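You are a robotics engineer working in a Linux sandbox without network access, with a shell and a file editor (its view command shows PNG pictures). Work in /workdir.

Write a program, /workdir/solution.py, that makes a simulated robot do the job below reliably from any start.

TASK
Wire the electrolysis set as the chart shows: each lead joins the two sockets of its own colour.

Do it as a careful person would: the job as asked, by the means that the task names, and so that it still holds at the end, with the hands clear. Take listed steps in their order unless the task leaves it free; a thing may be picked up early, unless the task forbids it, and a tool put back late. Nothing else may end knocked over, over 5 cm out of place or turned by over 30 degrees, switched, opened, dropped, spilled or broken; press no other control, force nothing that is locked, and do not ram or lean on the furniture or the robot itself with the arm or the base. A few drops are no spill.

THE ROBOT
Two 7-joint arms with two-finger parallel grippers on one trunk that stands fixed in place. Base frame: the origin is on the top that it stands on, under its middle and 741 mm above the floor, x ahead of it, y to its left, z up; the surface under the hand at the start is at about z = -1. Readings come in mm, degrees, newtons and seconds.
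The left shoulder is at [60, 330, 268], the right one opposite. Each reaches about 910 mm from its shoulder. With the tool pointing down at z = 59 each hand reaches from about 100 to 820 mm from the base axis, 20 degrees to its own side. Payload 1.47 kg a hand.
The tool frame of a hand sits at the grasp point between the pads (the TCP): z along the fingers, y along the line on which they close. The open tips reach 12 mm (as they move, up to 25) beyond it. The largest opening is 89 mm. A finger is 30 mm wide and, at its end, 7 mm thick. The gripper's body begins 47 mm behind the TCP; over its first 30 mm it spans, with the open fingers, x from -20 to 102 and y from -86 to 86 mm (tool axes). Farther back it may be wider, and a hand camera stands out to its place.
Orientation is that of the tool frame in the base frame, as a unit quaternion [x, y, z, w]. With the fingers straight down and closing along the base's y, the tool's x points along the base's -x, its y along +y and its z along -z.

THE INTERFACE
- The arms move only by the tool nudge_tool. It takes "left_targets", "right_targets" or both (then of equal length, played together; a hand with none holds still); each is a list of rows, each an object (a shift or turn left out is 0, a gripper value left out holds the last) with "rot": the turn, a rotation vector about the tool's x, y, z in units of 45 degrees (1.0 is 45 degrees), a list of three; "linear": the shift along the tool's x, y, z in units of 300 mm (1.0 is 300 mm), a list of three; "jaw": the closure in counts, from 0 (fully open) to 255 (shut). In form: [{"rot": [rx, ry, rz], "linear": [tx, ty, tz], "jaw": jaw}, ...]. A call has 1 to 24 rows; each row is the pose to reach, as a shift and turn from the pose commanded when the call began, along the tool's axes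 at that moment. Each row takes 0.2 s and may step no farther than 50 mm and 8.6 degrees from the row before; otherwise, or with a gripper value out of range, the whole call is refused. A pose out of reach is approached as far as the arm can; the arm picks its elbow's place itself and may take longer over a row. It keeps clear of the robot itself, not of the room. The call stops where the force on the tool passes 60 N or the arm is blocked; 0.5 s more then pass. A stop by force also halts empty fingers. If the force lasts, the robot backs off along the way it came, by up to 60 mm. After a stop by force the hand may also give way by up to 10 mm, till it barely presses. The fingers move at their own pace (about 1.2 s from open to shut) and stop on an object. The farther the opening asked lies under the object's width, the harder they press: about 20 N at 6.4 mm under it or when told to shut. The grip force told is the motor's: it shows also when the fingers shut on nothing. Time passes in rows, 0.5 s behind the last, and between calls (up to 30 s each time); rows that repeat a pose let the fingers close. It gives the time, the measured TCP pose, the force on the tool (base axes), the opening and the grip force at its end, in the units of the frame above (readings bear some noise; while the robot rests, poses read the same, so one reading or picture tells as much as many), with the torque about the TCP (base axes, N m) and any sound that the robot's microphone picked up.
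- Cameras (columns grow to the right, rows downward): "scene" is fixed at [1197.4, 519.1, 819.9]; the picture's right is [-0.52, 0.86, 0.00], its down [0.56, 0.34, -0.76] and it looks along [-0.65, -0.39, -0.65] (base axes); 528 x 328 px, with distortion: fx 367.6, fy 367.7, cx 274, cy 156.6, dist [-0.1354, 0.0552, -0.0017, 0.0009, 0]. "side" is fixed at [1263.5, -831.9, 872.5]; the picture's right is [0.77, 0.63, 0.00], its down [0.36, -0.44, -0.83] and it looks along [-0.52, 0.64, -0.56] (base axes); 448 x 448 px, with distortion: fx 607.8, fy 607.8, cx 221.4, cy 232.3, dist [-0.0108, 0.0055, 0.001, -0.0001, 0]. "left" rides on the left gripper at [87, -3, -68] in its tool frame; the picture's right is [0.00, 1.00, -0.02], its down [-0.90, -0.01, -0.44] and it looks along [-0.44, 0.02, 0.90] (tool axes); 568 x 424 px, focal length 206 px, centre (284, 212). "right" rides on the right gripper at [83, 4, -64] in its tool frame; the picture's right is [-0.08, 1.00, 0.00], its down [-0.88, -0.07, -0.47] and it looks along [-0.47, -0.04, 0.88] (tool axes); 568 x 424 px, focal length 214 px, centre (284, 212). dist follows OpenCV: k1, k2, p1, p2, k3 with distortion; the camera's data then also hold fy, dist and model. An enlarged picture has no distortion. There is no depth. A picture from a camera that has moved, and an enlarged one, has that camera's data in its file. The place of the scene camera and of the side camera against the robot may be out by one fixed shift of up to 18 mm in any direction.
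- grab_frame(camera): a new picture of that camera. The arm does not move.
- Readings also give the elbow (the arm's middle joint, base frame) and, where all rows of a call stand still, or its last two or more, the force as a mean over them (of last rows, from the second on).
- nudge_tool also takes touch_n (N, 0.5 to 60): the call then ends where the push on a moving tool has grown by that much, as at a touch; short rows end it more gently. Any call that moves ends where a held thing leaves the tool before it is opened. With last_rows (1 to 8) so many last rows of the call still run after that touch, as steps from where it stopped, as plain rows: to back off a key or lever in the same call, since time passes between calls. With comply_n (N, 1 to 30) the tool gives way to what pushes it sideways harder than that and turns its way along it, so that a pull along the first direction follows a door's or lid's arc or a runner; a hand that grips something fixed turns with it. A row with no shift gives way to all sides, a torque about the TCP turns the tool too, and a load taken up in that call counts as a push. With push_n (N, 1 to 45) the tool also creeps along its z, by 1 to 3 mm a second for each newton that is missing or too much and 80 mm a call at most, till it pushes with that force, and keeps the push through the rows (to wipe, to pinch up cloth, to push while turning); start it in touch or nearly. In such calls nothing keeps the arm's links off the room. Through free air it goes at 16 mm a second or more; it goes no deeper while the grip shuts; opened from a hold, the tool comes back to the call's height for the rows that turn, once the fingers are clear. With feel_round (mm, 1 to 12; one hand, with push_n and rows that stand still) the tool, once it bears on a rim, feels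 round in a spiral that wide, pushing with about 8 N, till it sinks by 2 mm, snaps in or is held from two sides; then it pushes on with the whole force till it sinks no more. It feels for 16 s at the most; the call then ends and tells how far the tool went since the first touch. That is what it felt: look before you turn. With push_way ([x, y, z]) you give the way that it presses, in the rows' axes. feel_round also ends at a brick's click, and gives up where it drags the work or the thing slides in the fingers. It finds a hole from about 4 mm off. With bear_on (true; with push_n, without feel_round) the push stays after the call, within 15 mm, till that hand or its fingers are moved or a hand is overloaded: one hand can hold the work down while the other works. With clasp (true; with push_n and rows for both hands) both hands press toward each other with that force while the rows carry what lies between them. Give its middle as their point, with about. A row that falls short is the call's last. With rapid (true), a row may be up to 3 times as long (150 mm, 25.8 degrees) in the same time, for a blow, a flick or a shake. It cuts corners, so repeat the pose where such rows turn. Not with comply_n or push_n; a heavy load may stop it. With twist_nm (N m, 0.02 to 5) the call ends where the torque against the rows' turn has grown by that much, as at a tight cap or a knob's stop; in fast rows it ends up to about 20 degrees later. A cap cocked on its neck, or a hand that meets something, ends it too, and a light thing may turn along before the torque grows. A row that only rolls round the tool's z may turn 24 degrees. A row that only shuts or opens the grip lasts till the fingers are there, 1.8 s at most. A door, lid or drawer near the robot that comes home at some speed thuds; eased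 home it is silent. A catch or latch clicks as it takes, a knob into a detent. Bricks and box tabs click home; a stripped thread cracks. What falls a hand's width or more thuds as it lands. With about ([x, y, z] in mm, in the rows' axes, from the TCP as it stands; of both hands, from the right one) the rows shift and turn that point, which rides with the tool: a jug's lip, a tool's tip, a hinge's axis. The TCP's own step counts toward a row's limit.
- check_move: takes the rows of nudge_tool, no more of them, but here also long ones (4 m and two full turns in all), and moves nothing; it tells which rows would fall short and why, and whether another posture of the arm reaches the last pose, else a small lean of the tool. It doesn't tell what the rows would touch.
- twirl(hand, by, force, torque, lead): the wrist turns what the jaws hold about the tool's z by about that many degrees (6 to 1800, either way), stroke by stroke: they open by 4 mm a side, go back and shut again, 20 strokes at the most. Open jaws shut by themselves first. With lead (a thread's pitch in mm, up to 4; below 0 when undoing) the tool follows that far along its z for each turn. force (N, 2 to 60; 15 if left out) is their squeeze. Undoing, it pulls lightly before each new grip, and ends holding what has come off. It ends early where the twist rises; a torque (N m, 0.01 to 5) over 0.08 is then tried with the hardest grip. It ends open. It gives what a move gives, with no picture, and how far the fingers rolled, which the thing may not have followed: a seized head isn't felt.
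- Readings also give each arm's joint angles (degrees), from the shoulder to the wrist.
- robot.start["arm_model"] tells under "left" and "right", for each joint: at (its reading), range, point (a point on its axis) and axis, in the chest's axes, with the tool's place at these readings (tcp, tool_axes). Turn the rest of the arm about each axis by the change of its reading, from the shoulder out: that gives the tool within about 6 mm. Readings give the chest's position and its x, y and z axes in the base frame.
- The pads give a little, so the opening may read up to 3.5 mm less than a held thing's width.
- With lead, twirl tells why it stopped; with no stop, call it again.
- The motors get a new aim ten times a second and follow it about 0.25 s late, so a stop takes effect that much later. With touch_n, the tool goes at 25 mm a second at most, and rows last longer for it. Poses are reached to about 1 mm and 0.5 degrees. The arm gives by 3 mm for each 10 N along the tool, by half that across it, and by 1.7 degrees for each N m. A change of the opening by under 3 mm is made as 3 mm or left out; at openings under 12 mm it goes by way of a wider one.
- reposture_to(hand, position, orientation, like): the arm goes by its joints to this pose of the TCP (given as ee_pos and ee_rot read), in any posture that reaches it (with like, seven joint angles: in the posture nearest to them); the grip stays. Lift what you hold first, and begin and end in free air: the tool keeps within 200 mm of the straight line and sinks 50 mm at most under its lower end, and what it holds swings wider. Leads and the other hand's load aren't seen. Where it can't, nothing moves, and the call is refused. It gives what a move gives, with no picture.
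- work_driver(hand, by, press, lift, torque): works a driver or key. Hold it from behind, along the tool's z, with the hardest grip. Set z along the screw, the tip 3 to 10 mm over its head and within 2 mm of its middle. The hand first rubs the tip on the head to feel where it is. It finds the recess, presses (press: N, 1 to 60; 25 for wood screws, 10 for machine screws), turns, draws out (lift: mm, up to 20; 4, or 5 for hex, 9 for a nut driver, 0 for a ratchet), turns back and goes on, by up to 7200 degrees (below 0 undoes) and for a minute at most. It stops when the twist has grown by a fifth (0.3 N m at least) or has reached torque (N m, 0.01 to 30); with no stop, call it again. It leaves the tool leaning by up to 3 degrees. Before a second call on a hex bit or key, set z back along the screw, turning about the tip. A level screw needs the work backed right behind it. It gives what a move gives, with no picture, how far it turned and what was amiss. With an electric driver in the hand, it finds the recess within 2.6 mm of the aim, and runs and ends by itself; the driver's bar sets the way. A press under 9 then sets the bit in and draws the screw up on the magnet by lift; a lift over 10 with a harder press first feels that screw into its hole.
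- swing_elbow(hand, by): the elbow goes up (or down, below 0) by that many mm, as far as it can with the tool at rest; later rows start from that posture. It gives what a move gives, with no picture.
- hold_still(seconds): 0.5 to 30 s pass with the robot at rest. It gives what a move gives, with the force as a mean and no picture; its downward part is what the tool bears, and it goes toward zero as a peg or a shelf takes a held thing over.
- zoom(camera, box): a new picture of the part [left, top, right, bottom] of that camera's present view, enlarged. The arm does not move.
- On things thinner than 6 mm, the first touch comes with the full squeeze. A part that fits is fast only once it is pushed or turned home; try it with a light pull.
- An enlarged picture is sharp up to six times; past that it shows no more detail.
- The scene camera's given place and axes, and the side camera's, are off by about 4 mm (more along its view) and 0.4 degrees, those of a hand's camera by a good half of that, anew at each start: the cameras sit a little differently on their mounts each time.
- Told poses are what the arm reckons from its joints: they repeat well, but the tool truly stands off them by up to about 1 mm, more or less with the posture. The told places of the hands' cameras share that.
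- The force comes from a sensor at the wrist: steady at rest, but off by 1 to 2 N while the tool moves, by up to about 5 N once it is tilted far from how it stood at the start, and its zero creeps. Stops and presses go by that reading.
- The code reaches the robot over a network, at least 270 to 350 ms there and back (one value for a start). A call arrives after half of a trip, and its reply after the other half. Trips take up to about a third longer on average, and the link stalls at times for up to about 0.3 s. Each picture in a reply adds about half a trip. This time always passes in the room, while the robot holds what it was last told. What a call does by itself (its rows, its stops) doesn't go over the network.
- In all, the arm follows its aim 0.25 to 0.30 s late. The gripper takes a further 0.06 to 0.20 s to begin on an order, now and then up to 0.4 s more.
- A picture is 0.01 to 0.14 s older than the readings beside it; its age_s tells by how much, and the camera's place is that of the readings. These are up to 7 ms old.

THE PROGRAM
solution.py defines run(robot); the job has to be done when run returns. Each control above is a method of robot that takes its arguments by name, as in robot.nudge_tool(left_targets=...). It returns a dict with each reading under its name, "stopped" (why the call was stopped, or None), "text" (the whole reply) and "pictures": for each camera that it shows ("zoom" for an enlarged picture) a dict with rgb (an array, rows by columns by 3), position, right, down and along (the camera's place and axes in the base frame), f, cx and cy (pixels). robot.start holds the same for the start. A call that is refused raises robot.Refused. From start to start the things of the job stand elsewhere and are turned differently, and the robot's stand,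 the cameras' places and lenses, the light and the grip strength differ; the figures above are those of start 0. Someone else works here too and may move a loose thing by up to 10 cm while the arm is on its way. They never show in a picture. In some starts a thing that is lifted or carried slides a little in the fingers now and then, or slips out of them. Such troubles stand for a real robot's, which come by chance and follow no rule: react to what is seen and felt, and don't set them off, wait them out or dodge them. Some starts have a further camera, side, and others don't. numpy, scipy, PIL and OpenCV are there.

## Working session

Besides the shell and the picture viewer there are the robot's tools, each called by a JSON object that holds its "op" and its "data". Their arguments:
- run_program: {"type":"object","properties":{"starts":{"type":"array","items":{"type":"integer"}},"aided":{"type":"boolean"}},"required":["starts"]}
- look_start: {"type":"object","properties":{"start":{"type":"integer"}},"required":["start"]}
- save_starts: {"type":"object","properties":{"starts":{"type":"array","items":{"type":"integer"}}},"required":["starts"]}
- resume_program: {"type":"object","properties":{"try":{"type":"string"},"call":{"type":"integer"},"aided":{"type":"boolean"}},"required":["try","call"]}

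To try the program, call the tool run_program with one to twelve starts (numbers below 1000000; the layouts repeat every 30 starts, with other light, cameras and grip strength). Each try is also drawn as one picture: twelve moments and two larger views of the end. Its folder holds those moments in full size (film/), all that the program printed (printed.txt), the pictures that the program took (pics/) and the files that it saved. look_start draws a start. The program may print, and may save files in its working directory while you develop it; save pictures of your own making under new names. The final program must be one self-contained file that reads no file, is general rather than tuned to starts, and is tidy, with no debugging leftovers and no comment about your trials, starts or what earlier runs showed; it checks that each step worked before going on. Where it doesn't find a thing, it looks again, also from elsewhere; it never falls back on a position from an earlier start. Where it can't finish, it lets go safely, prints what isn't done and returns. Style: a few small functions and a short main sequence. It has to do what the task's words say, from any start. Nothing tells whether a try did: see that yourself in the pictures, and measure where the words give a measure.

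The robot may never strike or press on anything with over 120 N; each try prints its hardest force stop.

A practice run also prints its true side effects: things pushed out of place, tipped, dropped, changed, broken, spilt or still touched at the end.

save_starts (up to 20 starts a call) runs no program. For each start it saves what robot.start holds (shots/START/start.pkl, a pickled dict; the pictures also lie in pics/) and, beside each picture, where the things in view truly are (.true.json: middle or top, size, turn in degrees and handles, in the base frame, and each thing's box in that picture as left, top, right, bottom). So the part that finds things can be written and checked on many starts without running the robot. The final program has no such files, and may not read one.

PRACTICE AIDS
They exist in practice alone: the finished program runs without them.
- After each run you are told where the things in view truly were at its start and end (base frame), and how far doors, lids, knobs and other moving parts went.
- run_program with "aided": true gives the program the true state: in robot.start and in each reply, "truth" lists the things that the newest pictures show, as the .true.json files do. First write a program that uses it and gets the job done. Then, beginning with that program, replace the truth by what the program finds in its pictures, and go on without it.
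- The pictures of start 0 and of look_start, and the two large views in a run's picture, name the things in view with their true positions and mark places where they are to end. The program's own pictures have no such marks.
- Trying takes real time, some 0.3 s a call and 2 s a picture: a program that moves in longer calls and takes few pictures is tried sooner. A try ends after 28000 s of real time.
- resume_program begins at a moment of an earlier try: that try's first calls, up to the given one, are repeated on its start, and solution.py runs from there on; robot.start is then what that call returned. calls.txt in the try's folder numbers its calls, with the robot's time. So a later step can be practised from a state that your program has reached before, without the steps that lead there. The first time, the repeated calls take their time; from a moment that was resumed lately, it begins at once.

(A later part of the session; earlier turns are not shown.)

```bash
cd /workdir && cut -c1-200 runs/052_start258/calls.txt | head -60; cat mk.sh; cat fin.sh; cat dev.py | head -80
```

```text
1 2.5 s nudge_tool
2 7.4 s nudge_tool
3 8.9 s nudge_tool
4 11.1 s reposture_to
5 11.4 s zoom
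6 11.9 s zoom
7 13.7 s nudge_tool
8 17.7 s nudge_tool
9 18.1 s zoom
10 21.2 s nudge_tool
11 23.1 s nudge_tool
12 25.7 s nudge_tool
13 27.6 s nudge_tool
14 30.8 s nudge_tool
15 31.2 s zoom
16 34.1 s nudge_tool
17 36.2 s nudge_tool
18 39.1 s nudge_tool
19 41.2 s nudge_tool
20 41.6 s zoom
21 43.7 s zoom
22 48.1 s nudge_tool
23 48.4 s zoom
24 50.6 s zoom
25 58.8 s nudge_tool
26 60.3 s reposture_to
27 60.6 s zoom
28 61.2 s zoom
29 63.9 s nudge_tool
30 66.7 s nudge_tool
31 67.1 s zoom
32 68.7 s nudge_tool
33 69.1 s zoom
34 73.2 s nudge_tool
35 73.5 s zoom
36 76.1 s nudge_tool
37 78.7 s nudge_tool
38 79.8 s nudge_tool
39 82.2 s nudge_tool
40 83.7 s nudge_tool
41 84.8 s nudge_tool
42 86.5 s nudge_tool
43 88.8 s nudge_tool
44 90.3 s nudge_tool
45 91.9 s nudge_tool
46 95.1 s nudge_tool
47 95.5 s zoom
48 96.1 s zoom
49 99.3 s nudge_tool
50 103.3 s nudge_tool
51 103.6 s zoom
52 105.4 s nudge_tool
53 105.8 s zoom
54 109.3 s nudge_tool
55 109.6 s zoom
56 112.1 s nudge_tool
57 115.0 s nudge_tool
58 116.2 s nudge_tool
59 117.9 s nudge_tool
60 133.9 s nudge_tool
cat src/[a-z]_*.py src/debug.py $1 > solution.py && python3 -m py_compile solution.py
cat src/[a-z]_*.py | grep -v "\blog('\|DB\[" | python3 -c "import sys;print(sys.stdin.read().rstrip())" > solution.py && python3 -m py_compile solution.py
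import pickle,glob,numpy as np,cv2,os
np.set_printoptions(precision=2,suppress=True,linewidth=170)
for f in sorted(glob.glob('src/[a-z]_*.py')): exec(compile(open(f).read(),f,'exec'))
def P(d): return Picture(dict(d,position=d['eye'],right=d['frame'][:,0],down=d['frame'][:,1],along=d['frame'][:,2]),d.get('cast',1))
def data(pat='012_*'): return {f.split('start')[1].split('/')[0]:pickle.load(open(f,'rb')) for f in sorted(glob.glob(f'runs/{pat}/data.pkl'))}
def u8(a): return np.nan_to_num(a).clip(0,255).astype(np.uint8)
def views(folder):
    out=[]
    with open(glob.glob(f'runs/{folder}/views.pkl')[0],'rb') as f:
        while True:
            try: d=pickle.load(f)
            except EOFError: return out
            d['rgb']=cv2.imdecode(d.pop('png'),1); out.append(d)
def V(d): return P(d)
def log(*a): pass
def fake(run,k,wired=()):
    """Bench with the k-th survey of a run."""
    import re
    W=[d for d in views(run) if d['tag']=='survey']; k%=len(W)//2
    b=Bench.__new__(Bench); b.withdraw=lambda *a:0; b.hands=[]; b.laid=None
    txt=open(f'runs/{run}/log.txt').read()
    m=re.findall(r'calibrated .*\] (\S+)',txt); b.table=float(m[-1]) if m else -3
    for d,s in zip(W[2*k:2*k+2],(1,-1)):
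        h=Hand.__new__(Hand); h.side=s; h.shoulder=np.array([60,330.*s,268]); h.name=d['hand']; h.pose=h.aim=d['pose']; h.cast=np.ones(3); h.look=lambda *a,d=d:V(d); b.hands.append(h)
    b.sockets=[Socket({c[:3]:c for c in PIN}[c],np.array([float(x),float(y),b.table+43]),0) for c,x,y in re.findall(r'(\w\w\w)\[ *(\S+) +(\S+) *\]',''.join(l for l in txt.split('\n') if ' sockets ' in l))]
    for i in wired: b.sockets[i].wired=True
    b.survey((0,b.hands[0].pose[1]-230)); return b
DB={}
```

```bash
cd /workdir && sed -n 1,420p solution.py
```

```text
"""Wires the electrolysis set: each lead is plugged into the two sockets of its own colour.

The hand cameras find the sockets and plugs. One hand takes a plug, the other looks at how it sits in the fingers
and then holds the device from behind while the plug is pushed in till it snaps. Units: mm, degrees, newtons.
"""
import contextlib
import itertools

import cv2
import numpy as np
from scipy import ndimage
from scipy.optimize import least_squares
from scipy.spatial.transform import Rotation

UP = np.array([0.0, 0.0, 1.0])
PAD_FRONT, PAD_END = 14.2, 11.2
FINGER_END, OPEN_FINGER_END, SCREWS = 25.2, 12.6, 2.6
DISC_RADIUS, SOCKET_HEIGHT, DEVICE_DEPTH = 11.0, 41.5, 94.0
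CELL = 1.25
REACH, HIGH_REACH, HANG = 700.0, 625.0, 395.0
ARM, WRIST_BACK, WRIST_UP = 628.0, 76.0, 247.0
POSTURE = [10, -7, 0, 112, 0, 66, 10]
LOOKOUTS = [(0, 0), (0, 70), (-30, -70)]
STEPS = 10
PIN = {"black": 10.0, "red": 14.0, "blue": 14.0, "yellow": 30.0}
ENTERED = {"black": 3.5, "red": 6.0, "blue": 6.0, "yellow": 10.0}
PIN_RADIUS = {"black": 2.5, "red": 1.5, "blue": 1.5, "yellow": 2.9}


class Trouble(Exception):
    """A step did not work out."""


def wrap(degrees):
    return (degrees + 180.0) % 360.0 - 180.0


def heading(degrees):
    """Level unit vector at this angle from the base's x."""
    return np.array([np.cos(np.radians(degrees)), np.sin(np.radians(degrees)), 0.0])


def apart(places, other):
    """Distance seen from above."""
    return np.linalg.norm((places - other)[..., :2], axis=-1)


def at_height(eye, place, height):
    """The point at this height on the line of sight to a place."""
    return eye + (place - eye) * (height - eye[2]) / (place[2] - eye[2])


def pose(place, yaw, pitch=0.0, roll=0.0):
    """Tool pose. At zero angles the fingers point down and the hand's camera is on the +x side."""
    return np.array([*place, yaw, pitch, roll], float)


def shifted(p, by):
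    return p + [*by, 0, 0, 0]


def axes(p):
    return Rotation.from_euler("ZYX", [p[3], p[4], p[5] + 180.0], degrees=True)


class Picture:
    """A hand camera's picture with its place (eye) and axes (columns: right, down, along)."""

    def __init__(self, data, cast=1.0):
        self.rgb = (np.asarray(data["rgb"]) / cast).astype(np.float32)
        self.f, self.centre = data["f"], np.array([data["cx"], data["cy"]])
        self.size = np.array(self.rgb.shape[1::-1])
        self.eye = np.array(data["position"], float)
        self.frame = np.array([data["right"], data["down"], data["along"]]).T

    def project(self, points):
        seen = (np.asarray(points) - self.eye) @ self.frame
        return self.centre + self.f * seen[..., :2] / np.maximum(seen[..., 2:], 1.0)

    def sample(self, points, image=None):
        """The image's values at a grid of points in space; NaN outside the picture."""
        at = (self.project(points) - 0.5).astype(np.float32)
        return cv2.remap(self.rgb if image is None else image, at, None, cv2.INTER_LINEAR, borderValue=[np.nan] * 3)

    def in_tool_frame(self, p):
        inward = axes(p).inv()
        self.eye, self.frame = inward.apply(self.eye - p[:3]), inward.as_matrix() @ self.frame
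        return self


class Hand:
    """One arm with its gripper and camera; aim is the pose that it was last told."""

    def __init__(self, robot, name):
        self.robot, self.name, self.snapped = robot, name, False
        self.side = 1 if name == "left" else -1
        self.shoulder = np.array([60.0, 330.0 * self.side, 268.0])
        self.aim = pose([0, 0, 0], self.side * robot.start[name + "_joint angles"][6])
        self.read(robot.start)
        self.aim = self.pose.copy()
        self.lens = robot.start["pictures"].get(name) or robot.grab_frame(camera=name)["pictures"][name]
        mount = Picture(self.lens).in_tool_frame(self.pose)
        self.eye, self.frame = mount.eye, mount.frame
        self.eye_error, self.cast, self.table = np.zeros(3), np.ones(3), None

    def read(self, reply):
        self.reply = reply
        yaw, pitch, roll = Rotation.from_quat(reply[self.name + "_ee_rot"]).as_euler("ZYX", degrees=True)
        self.pose = pose(reply[self.name + "_ee_pos"], self.aim[3] + wrap(yaw - self.aim[3]), pitch, wrap(roll - 180))
        self.force = np.array(reply[self.name + "_force"], float)
        self.width, self.joints = reply[self.name + "_grip_width"], reply[self.name + "_joint angles"]
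        self.snapped |= "snap" in reply["text"].partition("heard")[2]

    def path(self, stations, step):
        """Poses, one for each row, on straight lines through the stations."""
        poses, last = [], self.aim
        for station in stations:
            way = station - last
            count = int(np.ceil(max(1, np.linalg.norm(way[:3]) / step, np.linalg.norm(way[3:]) / 8)))
            poses += [last + way * k / count for k in range(1, count + 1)]
            last = station
        return poses

    def rows(self, poses, width):
        inward = axes(self.aim).inv()
        jaw = {} if width is None else {"jaw": int(round(255 * (1 - width / 89.0)))}
        return [{"linear": (inward.apply(p[:3] - self.aim[:3]) / 300).tolist(),
                 "rot": ((inward * axes(p)).as_rotvec(degrees=True) / 45).tolist(), **jaw} for p in poses]

    def arrive(self, reply, aim):
        self.aim = aim.copy()
        self.read(reply)
        if reply["stopped"] or f"{self.name} hand out of reach" in reply["text"]:
            self.aim = self.pose.copy()

    def move(self, *stations, **options):
        return travel({self: stations}, **options)

    def go(self, *stations, **options):
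        """A move through free air, which has to get to its end."""
        self.move(*stations, **options)
        if np.abs(self.pose - stations[-1]).max() > 12:
            raise Trouble(f"the {self.name} hand did not get to its place")
        self.aim = (self.aim + self.pose) / 2

    def grip(self, width):
        self.move(self.aim, self.aim, width=width)

    def straighten(self):
        """Undoes the twist that the upper arm gathers from move to move; the tool stays in its place."""
        if abs(self.joints[2]) > 14:
            goal = {"position": self.aim[:3].tolist(), "orientation": axes(self.aim).as_quat().tolist()}
            with contextlib.suppress(self.robot.Refused):
                self.arrive(self.robot.reposture_to(hand=self.name, like=POSTURE, **goal), self.aim)

    def look(self, at, times):
        """An enlarged picture of the part of the view round a point."""
        turn, view = axes(self.pose), Picture(self.lens)
        view.eye, view.frame = self.pose[:3] + turn.apply(self.eye), turn.as_matrix() @ self.frame
        half = view.size / times / 2
        middle = np.clip(view.project(at), half, view.size - half)
        box = [int(round(v)) for v in (*(middle - half), *(middle + half))]
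        view = Picture(self.robot.zoom(camera=self.name, box=box)["pictures"]["zoom"], self.cast)
        view.eye += turn.apply(self.eye_error)
        return view

    def reaches(self, places):
        return apart(places, self.shoulder) < REACH

    def within(self, p):
        """The pose, drawn toward the shoulder if the arm does not reach that far at its height."""
        outward = (p[:3] - self.shoulder) * [1, 1, 0]
        reach = WRIST_BACK + np.sqrt(ARM ** 2 - (p[2] + WRIST_UP - self.shoulder[2]) ** 2)
        return shifted(p, outward * min(0, reach / np.linalg.norm(outward) - 1))


def travel(routes, step=45.0, width=None, **options):
    """Takes each hand through its stations, all at the same time; False if that was stopped."""
    paths = {hand: hand.path(stations, step) for hand, stations in routes.items()}
    length = max(map(len, paths.values()), default=0)
    for first in range(0, length, 20):
        parts = {hand: (path + path[-1:] * (length - len(path)))[first:first + 20] for hand, path in paths.items()}
        rows = {hand.name + "_targets": hand.rows(part, width) for hand, part in parts.items()}
        reply = next(iter(routes)).robot.nudge_tool(**rows, **options)
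        for hand, part in parts.items():
            hand.arrive(reply, part[-1])
        if reply["stopped"]:
            return False
    return True


def grid(origin, across, along, us, vs):
    """Points origin + u * across + v * along, one row for each u."""
    return origin + np.multiply.outer(us, across)[:, None] + np.multiply.outer(vs, along)[None]


def steepest(profiles, places):
    """Where each profile (a row) rises most steeply, and how steep it is there."""
    slope = ndimage.gaussian_filter1d(np.nan_to_num(np.gradient(profiles, axis=-1)), 3, axis=-1)
    return places[slope.argmax(-1)], slope.max(-1)


def meeting_point(starts, ways):
    across = [np.eye(3) - np.outer(w, w) / (w @ w) for w in ways]
    return np.linalg.solve(sum(across), sum(a @ s for a, s in zip(across, starts)))


def eye_from_pads(view, width):
    """The camera's true place in the tool frame, from where it sees the far corners of the open pads."""
    corners, ways = [], []
    span, edge = np.arange(-14, 14, 0.1), np.arange(3, 16, 0.5)
    ahead = heading(180)
    for y in (-width / 2, width / 2):
        seen = corner = np.array([-PAD_FRONT, y, PAD_END])
        for inset in (8, 0):
            for out, other in ((UP, ahead), (ahead, UP)):
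                light = view.sample(grid(seen, -other, out, edge + inset, span)).mean(-1)
                seen = seen + np.median(steepest(light, span)[0]) * out
        corners.append(corner)
        ways.append(seen - view.eye)
    return meeting_point(corners, ways)


def tint(rgb, colour):
    """How strongly each pixel shows this colour: about 0 for greys, over 0.3 on a lead or socket."""
    r, g, b = np.moveaxis(rgb, -1, 0)
    lead = {"red": r - g - np.abs(g - b), "yellow": np.minimum(r, g) - b, "blue": b - np.maximum(r, g)}[colour]
    return np.nan_to_num(lead / (rgb.max(-1) + 15))


def peaks(score, window, least):
    """Indices of the local maxima, the highest first."""
    found = np.argwhere((score == ndimage.maximum_filter(score, window)) & (score > least))
    return sorted(map(tuple, found), key=lambda at: -score[at])


def spokes(yaw, count):
    """Unit vectors round a circle on an upright face that looks along yaw."""
    turn = np.linspace(0, 2 * np.pi, count, endpoint=False)[:, None]
    return np.cos(turn) * heading(yaw + 90) + np.sin(turn) * UP


def disc_image(view, colour):
    """High on a socket's disc, and lower on its light rim."""
    return -np.log(view.rgb.mean(-1) + 20) if colour == "black" else tint(view.rgb, colour)


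def spot_sockets(view, colour, near, yaw, depth, width):
    """(score, place) of each upright disc of this colour, in a level area round near; the best first."""
    points = grid(near, heading(yaw), heading(yaw + 90), np.arange(-depth, depth), np.arange(-width, width))
    image, drops = disc_image(view, colour), []
    for way in spokes(yaw, 16):
        values = [view.sample(points + radius * way, image) for radius in (6.5, 8.5, 11.5, 12.3, 13.1, 14)]
        drops.append(np.nan_to_num(np.min(values[:2], 0) - np.min(values[2:], 0)))
    score = ndimage.gaussian_filter(np.sort(drops, 0)[1:8].mean(0), 0.7)
    found = []
    for at in peaks(score, 21, 0.05):
        disc = np.nanmedian(view.sample(points[at] + 7.5 * spokes(yaw, 16)[None])[0], 0)
        if colour == max(PIN, key=lambda c: 0.15 if c == "black" else tint(disc, c)):
            found.append((score[at], points[at]))
    return found


def fit_socket(views, places, yaw):
    """A socket's centre, the way that it faces and its radius, from its rim in two pictures."""
    radii, eyes, rays = np.arange(8.5, 15, 0.05), [], []
    for view, place in zip(views, places):
        ways = spokes(yaw, 72)
        light = view.sample(place + ways[:, None] * radii[:, None], view.rgb.min(-1))
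        rays += list(place + ways * steepest(light, radii)[0][:, None] - view.eye)
        eyes += [view.eye] * len(ways)
    eyes, rays = np.array(eyes), np.array(rays)

    def misses(guess):
        normal = heading(guess[3])
        hits = eyes + rays * ((guess[:3] - eyes) @ normal / (rays @ normal))[:, None]
        return np.linalg.norm(hits - guess[:3], axis=1) - guess[4]

    fit = least_squares(misses, [*np.mean(places, 0), yaw, 11.5], loss="cauchy", f_scale=0.15)
    return fit.x[:3], fit.x[3], fit.x[4]


def lead_map(rgb, colour, ground):
    """From 0 to 1: how much each pixel looks like this lead; black is what is much darker than the ground."""
    if colour != "black":
        return np.clip((tint(rgb, colour) - 0.08) / 0.17, 0, 1)
    light, smooth = np.nan_to_num(rgb.max(-1)), ndimage.gaussian_filter(np.nan_to_num(rgb), (1, 1, 0))
    grey = np.all([tint(smooth, other) < 0.17 for other in ("red", "yellow", "blue")], 0) & (light > 0)
    return np.clip((np.log((ground + 10) / (light + 10)) - 0.3) / 0.3, 0, 1) * grey


def ground_light(rgb, cell):
    """The brightness of a map of the table without the thin dark things on it."""
    return ndimage.grey_closing(ndimage.gaussian_filter(np.nan_to_num(rgb.max(-1)), 1 / cell), int(36 / cell))


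def match(image, cell, shape, direction):
    """How well a shape fits at each cell of an image.

    A shape is a list of bands along the direction: (weight, from, to, least and most distance from the axis)."""
    ticks = np.arange(-round(44 / cell), round(44 / cell) + 1, dtype=np.float32) * cell
    offsets = grid(0, heading(0), heading(90), ticks, ticks)
    ahead, aside = offsets @ heading(direction), np.abs(offsets @ heading(direction + 90))
    pattern = 0
    for weight, back, front, inner, outer in shape:
        depth = np.minimum(np.minimum(ahead - back, front - ahead), np.minimum(aside - inner, outer - aside))
        inside = np.clip(depth / cell + 0.5, 0, 1)
        pattern = pattern + inside * (weight / inside.sum())
    return cv2.filter2D(image.astype(np.float32), -1, pattern, borderType=cv2.BORDER_CONSTANT)


def spot_plugs(lead, points, cell, allowed):
    """(score, middle of the body, direction of the pin) of each plug in a lead's map; the best first."""
    shape = [(0.3, -13, 13, -1, 3), (0.55, -13, 13, 3, 7), (0.15, -30, -13, -1, 2.3),
             (-0.4, -13, 13, 7.5, 11), (-0.4, 13.5, 19, -1, 8), (-0.3, -26, -14, 5, 9)]
    directions = np.arange(-180, 180, 8 * cell)
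    scores = np.array([match(lead, cell, shape, direction) for direction in directions])
    best, which = scores.max(0), scores.argmax(0)
    return [(best[at], points[at], directions[which[at]]) for at in peaks(best, int(19 / cell), 0.5) if allowed[at]]


def patch(middle, depth, width, cell):
    """A level grid of points round a middle."""
    return grid(middle, heading(0), heading(90), np.arange(-depth, depth, cell), np.arange(-width, width, cell))


def finger_shift(view, width):
    """How far the two screws on the nearer finger appear off their true place, seen from the side (tool frame)."""
    middle, ticks = np.array([0, np.sign(view.eye[1]) * (width / 2 + 8), SCREWS]), np.arange(-22, 22.1, 0.2)
    offsets = grid(0, heading(0), UP, ticks, ticks)
    light, near = np.nan_to_num(view.sample(middle + offsets).mean(-1)), np.linalg.norm(offsets, axis=-1) < 9
    dark = np.clip(1 - light / (np.median(light[near]) + 0.1), 0, 1)
    distance = np.hypot(offsets[..., 0], np.abs(offsets[..., 2]) - 6.1)
    heads, plate = distance < 2.4, (distance > 3) & (distance < 5)
    score = cv2.filter2D(dark, -1, heads / heads.sum() - plate / plate.sum())
    return offsets[near][score[near].argmax()]


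def fit_held_plug(views, colour):
    """How well a held plug fits, its shoulder, its pitch and how much of its pin has a cable lying on it.

    The views are from the side, in the tool frame. What lies behind the plug differs from one to the next,
    so the palest of them shows the plug alone."""
    cell, radius, pitches = 0.25, PIN_RADIUS[colour], np.arange(-24, 25)
    points = grid(0, heading(0), UP, np.arange(-64, 34, cell), np.arange(-4, 44, cell))
    images = np.nan_to_num([view.sample(points) for view in views])
    rgb = np.take_along_axis(images, images.min(-1, keepdims=True).argmax(0)[None], 0)[0]
    finger = (np.abs(points[..., 0]) < 16.5) & (points[..., 2] < FINGER_END + 2)
    leads = {c: np.where(finger, 0.3, lead_map(rgb, c, 5.5 * np.median(rgb[finger]))) for c in PIN}
    slope = np.abs(ndimage.gaussian_filter(np.log(rgb + 20), (1, 1, 0), (0, 1, 0))).max(-1) / cell
    body = [(1.5, 0.3, 2, -1, 6), (-1, -2, -0.3, -1, 6), (0.7, 0.3, 3, 5, 6.3), (-0.7, 0.3, 3, 6.7, 8),
            (0.4, 38, 41, -1, 1.7), (-0.4, 38, 41, 2.5, 4)]
    pin = [(2, 3 - PIN[colour], -0.7, radius - 0.2, radius + 0.2)]
    edges = slope / (slope + 0.3)
    scores = np.array([match(leads[colour], cell, body, p) + match(edges, cell, pin, p) for p in pitches])
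    scores *= (np.abs(points[..., 0] + 24) < 8.5) & (np.abs(points[..., 2] - 18) < 11)
    best, *at = np.unravel_index(scores.argmax(), scores.shape)
    shoulder, pitch = points[tuple(at)], pitches[best]
    behind, below = ((points - shoulder) @ heading(pitch + turn)[[0, 2, 1]] for turn in (0, 90))
    on_pin = (behind > 2 - PIN[colour]) & (behind < -1) & (np.abs(below + radius + 1.8) < 1.2)
    return scores.max(), shoulder, pitch, np.sum(np.max(list(leads.values()), 0)[on_pin] > 0.7) * cell ** 2 / 2.4


def spot_hole(view, place, yaw):
    """The middle of the thin bright ring round a socket's hole, and how clear that is."""
    ticks = np.arange(-10, 10.01, 0.1)
    points = grid(place, UP, heading(yaw + 90), ticks, ticks)
    light = np.log(np.nan_to_num(view.sample(points)).min(-1) + 20)
    thin = np.minimum(ndimage.white_tophat(ndimage.gaussian_filter(light, 1), 13), 0.25)
    distance = np.linalg.norm(points - place, axis=-1)
    rings = [np.abs(distance - radius) < 0.2 for radius in np.arange(2.3, 4.8, 0.15)]
    score = np.max([cv2.filter2D(thin, -1, ring / ring.sum()) for ring in rings], 0) * (distance < 5)
    return points.reshape(-1, 3)[score.argmax()], score.max()


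def inner_distance(mask):
    """How far each cell of a map lies inside the mask."""
    return ndimage.distance_transform_edt(np.pad(mask, 1))[1:-1, 1:-1] * CELL


def way_along(mask, start):
    """How far each cell of a map lies from the start cells, going through the mask; 0 where no way leads."""
    way = np.zeros(mask.shape)
    for step in range(1, 300):
        grown = cv2.dilate(start.astype(np.uint8), cv2.getStructuringElement(step % 2, (3, 3))).astype(bool) & mask
        way[grown & ~start], start = step * CELL, grown
    return way


def bend(lead, cell, direction):
    """By how many degrees a cable turns to the left, followed from a cell of its map in this direction."""
    turn, swerves = 0, np.arange(-32, 33, 4)
    for _ in range(28):
        ways = np.array([heading(direction + turn + swerve)[:2] for swerve in swerves])
        seen = ndimage.map_coordinates(lead, (cell + np.multiply.outer(np.arange(3, 13), ways)).T, order=1)
        best = np.argmax(seen.mean(1) - (swerves / 90) ** 2)
        turn, cell = turn + swerves[best], cell + 8 * ways[best]
    return turn


def hull(mask):
    corners = cv2.convexHull(cv2.findNonZero(mask.astype(np.uint8)))
    return cv2.fillConvexPoly(np.zeros(mask.shape, np.uint8), corners, 1) > 0


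class Socket:
    def __init__(self, colour, place, yaw):
        self.colour, self.place, self.yaw = colour, place, yaw
        self.radius, self.wired, self.home = DISC_RADIUS, False, False

    def at(self, out=0.0, left=0.0, up=0.0):
        return self.place + out * heading(self.yaw) + left * heading(self.yaw + 90) + up * UP


def best_two(rated):
    chosen = []
    for score, place in sorted(rated, key=lambda item: -item[0]):
        if score > 0.1 and all(apart(place, other) > 50 for other in chosen):
            chosen.append(place)
    if len(chosen) < 2:
```

```bash
cd /workdir && cmp solution.py final_v16.py && echo same && sed -n 420,800p solution.py
```

```text
same
    if len(chosen) < 2:
        raise Trouble("not all sockets were found")
    return chosen[:2]


class Bench:
    """The two hands and what they know of the table; laid is the plug that was last set down."""

    def __init__(self, robot):
        self.hands = [Hand(robot, "left"), Hand(robot, "right")]
        self.table, self.sockets, self.laid = -5.0, [], None

    def other(self, hand):
        return self.hands[hand is self.hands[0]]

    def pair(self, colour, wired):
        """Those of a colour's sockets that are wired, or those that are not."""
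        return [socket for socket in self.sockets if socket.colour == colour and socket.wired == wired]

    def withdraw(self, hands, shift=(0, 0)):
        """Lifts the hands and takes them to where they overlook the table."""
        goals = {h: [pose([535 + shift[0], 260 * h.side - 30 + shift[1], 310], 0, -8)] for h in hands}
        travel({h: [h.within(shifted(h.aim, (190 - h.aim[2]) * UP))] for h in hands if h.aim[2] < 180})
        if travel(goals, width=89):
            for hand in hands:
                hand.straighten()

    def make_room(self, hand, place):
        """Takes the idle hand out of the way of this one."""
        idle = self.other(hand)
        lack = 290 - (idle.aim[1] - place[1]) * idle.side
        if lack > 0:
            idle.move(shifted(idle.aim, [0, (lack + 20) * idle.side, 0]))

    def survey(self, shift=(0, 0)):
        """Maps the table from above with both hands' cameras."""
        self.withdraw(self.hands, shift)
        if min(hand.pose[2] for hand in self.hands) < 290:
            raise Trouble("a hand did not get to where it overlooks the table")
        self.points = patch(np.array([590, -20, self.table + 7]), 230, 640, CELL)
        self.views, maps = [], []
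        for hand in self.hands:
            self.views.append(hand.look(hand.pose[:3] + [165, 0, -310], 1.3))
            seen = self.views[-1].sample(self.points)
            cast = np.nanmedian(seen / (seen.mean(-1, keepdims=True) + 0.1), (0, 1))
            hand.cast = hand.cast * cast
            maps.append(seen / cast / np.nanmedian(seen) * 160)
        left = np.isnan(maps[1]) | (np.isfinite(maps[0]) & (self.points[..., 1:2] > shift[1] - 30))
        self.map = np.nan_to_num(np.where(left, *maps))
        smooth = cv2.medianBlur(self.map.astype(np.float32), 3)
        bare = (smooth.min(-1) > 85) & (smooth.min(-1) > 0.85 * smooth.max(-1))
        self.room = inner_distance(bare)
        self.inside = inner_distance(hull(self.room > 15)) + 15 * hull(self.room > 15)

    def lead(self, colour):
        return lead_map(self.map, colour, ground_light(self.map, CELL))

    def cell(self, place):
        """The flat index of the map's cell at a place."""
        return apart(self.points, place).argmin()

    def clearance(self, places, ends=38):
        """How far places lie outside the row of devices, seen from above."""
        first, last = self.sockets[0].place, self.sockets[-1].place
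        along = (last - first) / np.linalg.norm(last - first)
        beyond = np.abs((places - (first + last) / 2) @ along) - apart(last, first) / 2 - ends
        return np.maximum((places - first) @ np.cross(along, UP), beyond)

    def free_spot(self, hands, near, room, allowed=True):
        """A bare place on the table that these hands reach."""
        merit = np.minimum(self.room, room) - 0.1 * apart(self.points, near) + 200 * allowed
        merit += sum(1000 * hand.reaches(self.points + [25, 0, 0]) for hand in hands)
        return np.array([*self.points.reshape(-1, 3)[merit.argmax(), :2], self.table])

    def calibrate(self, near):
        """Finds each camera's true place from the pads, and the table's height by touch."""
        for hand in self.hands:
            spot, yaw = self.free_spot([hand], near, 100), 70 * hand.side
            self.make_room(hand, spot)
            hand.go(pose(spot + 170 * UP, yaw), pose(spot + 35 * UP, yaw), width=89)
            view = hand.look(hand.pose[:3] - 12 * UP, 2).in_tool_frame(hand.pose)
            error = eye_from_pads(view, hand.width) - view.eye
            if np.linalg.norm(error) > 15:
                raise Trouble("the pads were not seen clearly")
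            hand.eye_error = hand.eye_error + error
            if hand.move(pose(spot - 10 * UP, yaw), step=3, touch_n=3):
                raise Trouble("the table was not felt")
            self.table = hand.table = hand.pose[2] - OPEN_FINGER_END
            self.withdraw([hand])

    def find_sockets(self, x):
        """The two sockets of each colour, seen from this far ahead. They lie in one row."""
        seen = {colour: [] for colour in PIN}
        for ys in ((280, -90), (90, -280)):
            travel({hand: [pose([x, y, self.table + 200], 0, 12)] for hand, y in zip(self.hands, ys)})
            for hand, y in zip(self.hands, ys):
                near = np.array([465, y, self.table + SOCKET_HEIGHT])
                view = hand.look(near, 2)
                for colour in PIN:
                    seen[colour] += spot_sockets(view, colour, near, 0, 130, 190)
        row = np.array(best_two(seen["yellow"]) + best_two(seen["blue"]))
        line, sockets = np.polyfit(row[:, 1], row[:, 0], 1), []
        for colour in PIN:
            rated = [(score - 0.005 * abs(p[0] - np.polyval(line, p[1])), p) for score, p in seen[colour]]
            sockets += [Socket(colour, p, -np.degrees(np.arctan(line[0]))) for p in best_two(rated)]
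        self.sockets = sorted(sockets, key=lambda socket: socket.place[1])

    def measure(self, hand, socket):
        """Measures a socket closely from two sides. Its size tells its height more surely than the two views do."""
        views, places = [], []
        self.make_room(hand, socket.place)
        way_in = [pose(socket.at(70, 50 * hand.side, 130), socket.yaw, 15)]
        for left in (50 * hand.side, -50 * hand.side):
            hand.go(*way_in, pose(socket.at(60, left, 50), socket.yaw, 18), width=0)
            way_in = []
            views.append(hand.look(socket.place, 3.5))
            found = spot_sockets(views[-1], socket.colour, socket.place, socket.yaw, 30, 30)
            if not found or found[0][0] < 0.12:
                self.seek(hand, socket)
                raise Trouble(f"a {socket.colour} socket was not in its place")
            places.append(found[0][1])
        place, socket.yaw, socket.radius = fit_socket(views, places, socket.yaw)
        rise = np.clip(0.85 * (hand.table + SOCKET_HEIGHT * socket.radius / DISC_RADIUS - place[2]), -3, 3)
        socket.place = at_height((views[0].eye + views[1].eye) / 2, place, place[2] + rise)

    def seek(self, hand, socket):
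        """Looks from farther off for a socket that has moved."""
        hand.move(pose(socket.at(110, 0, 160), socket.yaw, 12))
        others = np.array([s.place for s in self.sockets if s is not socket])
        found = spot_sockets(hand.look(socket.place, 1.8), socket.colour, socket.place, socket.yaw, 110, 110)
        rated = [(score - 0.001 * apart(p, socket.place), p) for score, p in found if apart(others, p).min() > 30]
        if rated:
            socket.place = max(rated, key=lambda item: item[0])[1]


class Plug:
    """A plug on the table. Clutter is what lies in the fingers' way, and curl the side that its cable bends to.

    Its direction is counted on along the cable, so that a loop adds a full turn to it. A cable that has been handled
    may keep a bend that raises one end of the plug; tilt is how far the fingers have to lean for that."""

    def __init__(self, bench, lead, score, place, direction):
        turn = bend(lead, (place - 22 * heading(direction) - bench.points[0, 0])[:2] / CELL, direction + 180)
        self.place, self.direction = place, wrap(direction + turn) - turn
        ahead, aside = ((bench.points - place) @ heading(way) for way in (direction, direction - 90))
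        fingers = (np.abs(ahead + 8) < 17) & (np.abs(np.abs(aside) - 15) < 4.5)
        cable = (lead > 0.5) & (apart(bench.points, place) < 220) & (bench.inside > 0)
        around = np.mean(bench.room[apart(bench.points, place) < 45] > 0)
        self.score = score - max(0, 0.5 - around) - 0.2 * (bench.clearance(place, np.inf) < 0)
        self.clutter = np.mean(bench.room[fingers] == 0) + max(0, 0.75 - self.score)
        self.curl, self.tilt = np.clip(turn / 90 + 0.6 * np.sign(aside[cable].sum()), -1, 1), 0
        if bench.laid and apart(place, bench.laid.place) < 65:
            self.curl, self.tilt = bench.laid.curl, bench.laid.tilt


def loose_lead(bench, colour):
    """The map of a lead outside the row of devices, and its plugs there; the surest first."""
    clearance = bench.clearance(bench.points, 85 if colour == "black" else 38)
    lead = bench.lead(colour) * (clearance > 0)
    on_table = ndimage.distance_transform_edt(bench.inside == 0) * CELL < 25
    found = spot_plugs(lead, bench.points, CELL, on_table & (clearance > 6))
    found = [plug for plug in found if all(apart(plug[1], s.at(12)) > 25 for s in bench.pair(colour, True))]
    plugs = sorted((Plug(bench, lead, *plug) for plug in found[:6]), key=lambda plug: -plug.score)
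    count = len(bench.pair(colour, False))
    return lead, [p for rank, p in enumerate(plugs) if p.score > (0.45 if rank < count else plugs[0].score - 0.1)]


def wrist_yaw(hand, place, yaw):
    """The nearest yaw that the wrist can take at this place."""
    middle = np.degrees(np.arctan2(*(place - hand.shoulder)[1::-1])) + 8 * (hand.side - 1)
    return middle + np.clip(wrap(yaw - middle), -160, 160)


def hover(bench, hand, place, yaw, width):
    bench.make_room(hand, place)
    above = pose([*place[:2], bench.table + 125], wrist_yaw(hand, place, yaw))
    clear = pose([*hand.aim[:2], max(above[2], hand.aim[2])], hand.aim[3])
    hand.go(clear, shifted(above, 35 * UP), above, width=width)


def touch_down(hand, place, yaw):
    """Lowers the fingers till they touch and holds them just above that; gives how high above the table it was."""
    station = pose([*place[:2], hand.table + FINGER_END], wrist_yaw(hand, place, yaw))
    above = shifted(station, 60 * UP) if hand.aim[2] > station[2] + 60 else shifted(hand.aim, 15 * UP)
    hand.go(above, shifted(station, 20 * UP))
    hand.move(shifted(station, -6 * UP), step=2.5, touch_n=3)
    gap = max(hand.pose[2] - station[2], -0.5)
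    hand.move(shifted(station, (gap + 1) * UP))
    return gap


def let_go(hand, width):
    hand.grip(width)
    hand.move(shifted(hand.aim, 30 * UP), step=10)


def look_down(hand, place):
    """Close maps of the leads round a place on the table, and their points."""
    points = patch(place, 85, 85, 0.5)
    rgb = hand.look(place, 2.6).sample(points)
    ground = ground_light(rgb, 0.5)
    return {colour: lead_map(rgb, colour, ground) for colour in PIN}, points


def find_grasp(hand, colour, near):
    """Where and at which yaw to grip the plug that lies near this place, and where leads lie round it."""
    leads, points = look_down(hand, near)
    found = spot_plugs(leads[colour], points, 0.5, apart(points, near) < 15)
    if not found:
        raise Trouble(f"the {colour} plug was not in its place")
    _, middle, direction = max(found, key=lambda plug: plug[0] - 0.02 * apart(plug[1], near))
    leads[colour] *= np.abs((points - middle) @ heading(direction + 90)) > 10.5
    return middle - 10.5 * heading(direction), direction + 180, points[np.max(list(leads.values()), 0) > 0.7]


def landings(bench, place, yaw, things):
    """Distances along yaw from a grasp at which the fingers may come down between these things; the best first."""
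    along, aside = (things - place) @ heading(yaw), np.abs((things - place) @ heading(yaw + 90))

    def safe(way):
        beyond = bench.cell(place - 80 * np.sign(way) * heading(yaw))
        return bench.clearance(place + way * heading(yaw)) > 52 and bench.inside.flat[beyond] > 0

    def cost(way):
        pushed_on = (aside < 7) & (along > way) & (along < -15)
        return np.sum((aside < 18.5) & (np.abs(along - way) < 20)) + 5 * np.sum(pushed_on) + abs(way)

    ways = [way for way in range(-52, 57, 4) if abs(way) > 20 and safe(way)]
    sweeps = sorted((min(group, key=cost) for _, group in itertools.groupby(ways, np.sign)), key=cost)
    covered = np.sum((aside < np.where(along < 3, 5, 2)) & (np.abs(along) < 17)) > 35
    return [0] * (not covered) + sweeps


def land(bench, hand, place, yaw, things, flip):
    """Brings the fingers down at a grasp, or else on the bare table before or behind it; gives how far off."""
    for landing in landings(bench, place, yaw, things):
        gap = touch_down(hand, place + landing * heading(yaw), yaw + flip)
        if gap < (2.2 if landing else 5.5):
            return landing
    raise Trouble("there was no room for the fingers round a plug")


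def sweep(hand, colour, place, yaw):
    """Slides the open fingers along the table to a grasp, and follows the plug if that shifts it."""
    for _ in range(3):
        hand.move(pose([*place[:2], hand.aim[2]], hand.aim[3]), step=4, touch_n=6)
        shift = (find_grasp(hand, colour, place - 8 * heading(yaw))[0] - place) @ heading(yaw)
        if -5 < shift < 1.5:
            return
        place = place + (shift + 2) * heading(yaw)


def pinch_plug(hand, colour):
    """Shuts the fingers on a plug, a little higher if a cable lies between them too."""
    hand.grip(0)
    if hand.width > 15.5:
        hand.grip(22)
        hand.move(shifted(hand.aim, 3.5 * UP))
        hand.grip(0)
    if not 11.5 < hand.width < 15.5:
        let_go(hand, 34)
        raise Trouble(f"the {colour} plug could not be gripped")


def pick(bench, hand, colour, plug, turn=0):
    """Takes a plug by its body, sweeping aside what is in the way.

    The pin points away from the hand's camera, unless the other way round leaves more room for a turn to come."""
    usual, flipped = (wrist_yaw(hand, plug.place, plug.direction + way) for way in (180, 0))
    flip = 180 * (turn * flipped < turn * usual and bench.clearance(plug.place + 115 * heading(flipped)) > 10)
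    hover(bench, hand, plug.place, plug.direction + 180 + flip, 22)
    place, yaw, things = find_grasp(hand, colour, plug.place)
    if land(bench, hand, place, yaw, things, flip):
        with contextlib.suppress(Trouble):
            sweep(hand, colour, place, yaw)
    if plug.tilt and not flip:
        shift = np.radians(22 * plug.tilt * heading(yaw) + abs(plug.tilt) * (8 * heading(yaw) + 12 * UP))
        hand.move(pose(hand.aim[:3] + shift, hand.aim[3], plug.tilt))
    pinch_plug(hand, colour)


def carry(bench, hand, goal):
    """Lifts what the hand holds and takes it to the goal, giving way if its cable catches on something."""
    bench.make_room(hand, goal)
    start, height = hand.aim.copy(), min(goal[2], hand.table + 110)
    if not hand.move(shifted(start, max(0, height - start[2]) * UP), goal, step=22, touch_n=3):
        back = start - hand.aim
        hand.move(hand.aim + back * 25 / max(25, np.linalg.norm(back[:3])))
        raise Trouble("a lead caught on something or slipped out of the fingers")


def grip_deeper(bench, hand, colour):
    """Takes a plug that is held by its top only to the bare table and grips it anew there."""
    spot = bench.free_spot([hand], hand.aim[:3], 35, slack(bench, colour)) + 10 * heading(hand.aim[3])
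    station = pose([*spot[:2], hand.table + FINGER_END + 1], hand.aim[3])
    carry(bench, hand, shifted(station, 25 * UP))
    hand.move(shifted(station, 4 * UP), step=4, touch_n=3)
    hand.grip(18)
    hand.move(station, touch_n=3)
    pinch_plug(hand, colour)


def lies_under(bench, colour):
    """Whether another loose lead lies across this one, so that it is seen in pieces."""
    in_the_open = (bench.inside > 22) & (bench.clearance(bench.points) > 38)
    leads = {c: (bench.lead(c) > 0.4) & in_the_open for c in PIN if not bench.pair(c, True)}
    pieces = ndimage.label(leads.pop(colour), np.ones((3, 3)))[0]
    sizes = np.bincount(pieces.ravel(), pieces.ravel() > 0)
    beside = [pieces[ndimage.binary_dilation(ndimage.binary_opening(other), iterations=4)] for other in leads.values()]
    return any(np.sum(sizes[np.unique(touched)] > 100) > 1 for touched in beside)


def slide_out(bench, hand):
    """Draws the held lead along the table from under another one, if that takes it away from the sockets."""
    near = hand.aim[:3] - 230 * heading(hand.aim[3]) - [40, 0, 0]
    spot = bench.free_spot([hand], near, 40, bench.clearance(bench.points) > 90)
    if all(apart(spot, socket.at(150)) > 200 for socket in bench.sockets):
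        carry(bench, hand, pose(spot + 45 * UP, hand.aim[3]))


def fly_over(bench, hand, socket, waiting, curl):
    """Lifts a free lead clear of the others and lowers it so that its far plug lies ready for the second socket."""
    second = next(s for s in bench.pair(socket.colour, False) if s is not socket)
    overhang, toward = 40 * heading(socket.yaw), np.sign(curl + 0.3 * np.sign(second.place[1] - socket.place[1]))
    allowed = slack(bench, socket.colour) & (apart(bench.points, waiting[:3] - 100 * heading(socket.yaw)) < 275)
    allowed &= apart(bench.points - overhang, hand.shoulder) < HIGH_REACH
    handy = np.any([h.reaches(bench.points + overhang) for h in bench.hands if serves(bench, h, second)], 0)
    merit = allowed * (3 + 0.3 * handy + np.minimum((bench.points[..., 1] - waiting[1]) * toward, 150) / 300)
    spot = bench.free_spot([], waiting[:3] + overhang + 230 * toward * heading(socket.yaw + 90), 50, merit)
    if lies_under(bench, socket.colour):
        slide_out(bench, hand)
    carry(bench, hand, hand.within(pose([*hand.aim[:2], hand.table + HANG], hand.aim[3])))
    bench.make_room(hand, min(spot, waiting, key=lambda place: place[1] * hand.side))
    above = pose(spot - overhang + HANG * UP, socket.yaw)
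    hand.go(hand.within(above), step=18)
    hand.go(*(hand.within(shifted(above, -drop * UP)) for drop in (50, 110)), waiting, step=18)


def lay_down(bench, hand, spot, yaw):
    """Sets down what the hand holds, at this spot or as far toward it as it gets."""
    try:
        carry(bench, hand, pose(spot + 70 * UP, yaw))
    finally:
        hand.move(pose([*hand.aim[:2], hand.table + FINGER_END + 3], hand.aim[3]), step=8, touch_n=4)
        let_go(hand, 89 if apart(hand.aim[:3], spot) < 15 and bench.clearance(spot) > 80 else 34)


def pinned(bench, colour):
    """Whether both ends of a lead run toward the board and are not seen to meet: its bend lies under it."""
    parts = ndimage.label(ndimage.binary_dilation(bench.lead(colour) > 0.5, iterations=3))[0]
    ends = {parts.flat[bench.cell(plug.place)] for plug in loose_lead(bench, colour)[1][:2]
            if bench.clearance(plug.place - 190 * heading(plug.direction)) < 42}
    return len(ends) == 2


def hold_board(bench, hand, near):
    """Presses the shut fingers against the board's front edge, as close to this place as the hand can work."""
    socket = min(bench.sockets[1:-1], key=lambda s: (not hand.reaches(s.at(60)), apart(s.place, near)))
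    station, out = pose([*socket.at(60)[:2], bench.table + FINGER_END + 1.5], socket.yaw), heading(socket.yaw)
    hand.go(shifted(station, 130 * UP), shifted(station, 20 * UP), width=0)
    hand.move(station, step=4, touch_n=3)
    if not hand.move(shifted(hand.aim, -32 * out), step=2, touch_n=4):
        hand.move(shifted(hand.aim, -20 * out), step=5)


def peel(bench, colour, plug, most):
    """Pulls a lead from under the board, first forward and then sideways; True once it is slack."""
    hand = min(bench.hands, key=lambda h: apart(plug.place, h.shoulder))
    holder = bench.other(hand)
    pick(bench, hand, colour, plug)
    start, rest = shifted(hand.aim, 18 * UP), hand.force
    try:
        hold_board(bench, holder, plug.place)
        for step in range(17):
            goal = hand.within(shifted(start, 22 * step * heading((5 + 4 * step) * hand.side)))
            hand.move(goal, goal, step=5)
            pull = np.linalg.norm(hand.force - rest)
            if step > 4 and pull < 3.5 or pull > most:
                break
        return pull < 3.5 and hand.width > 11.5
    finally:
```

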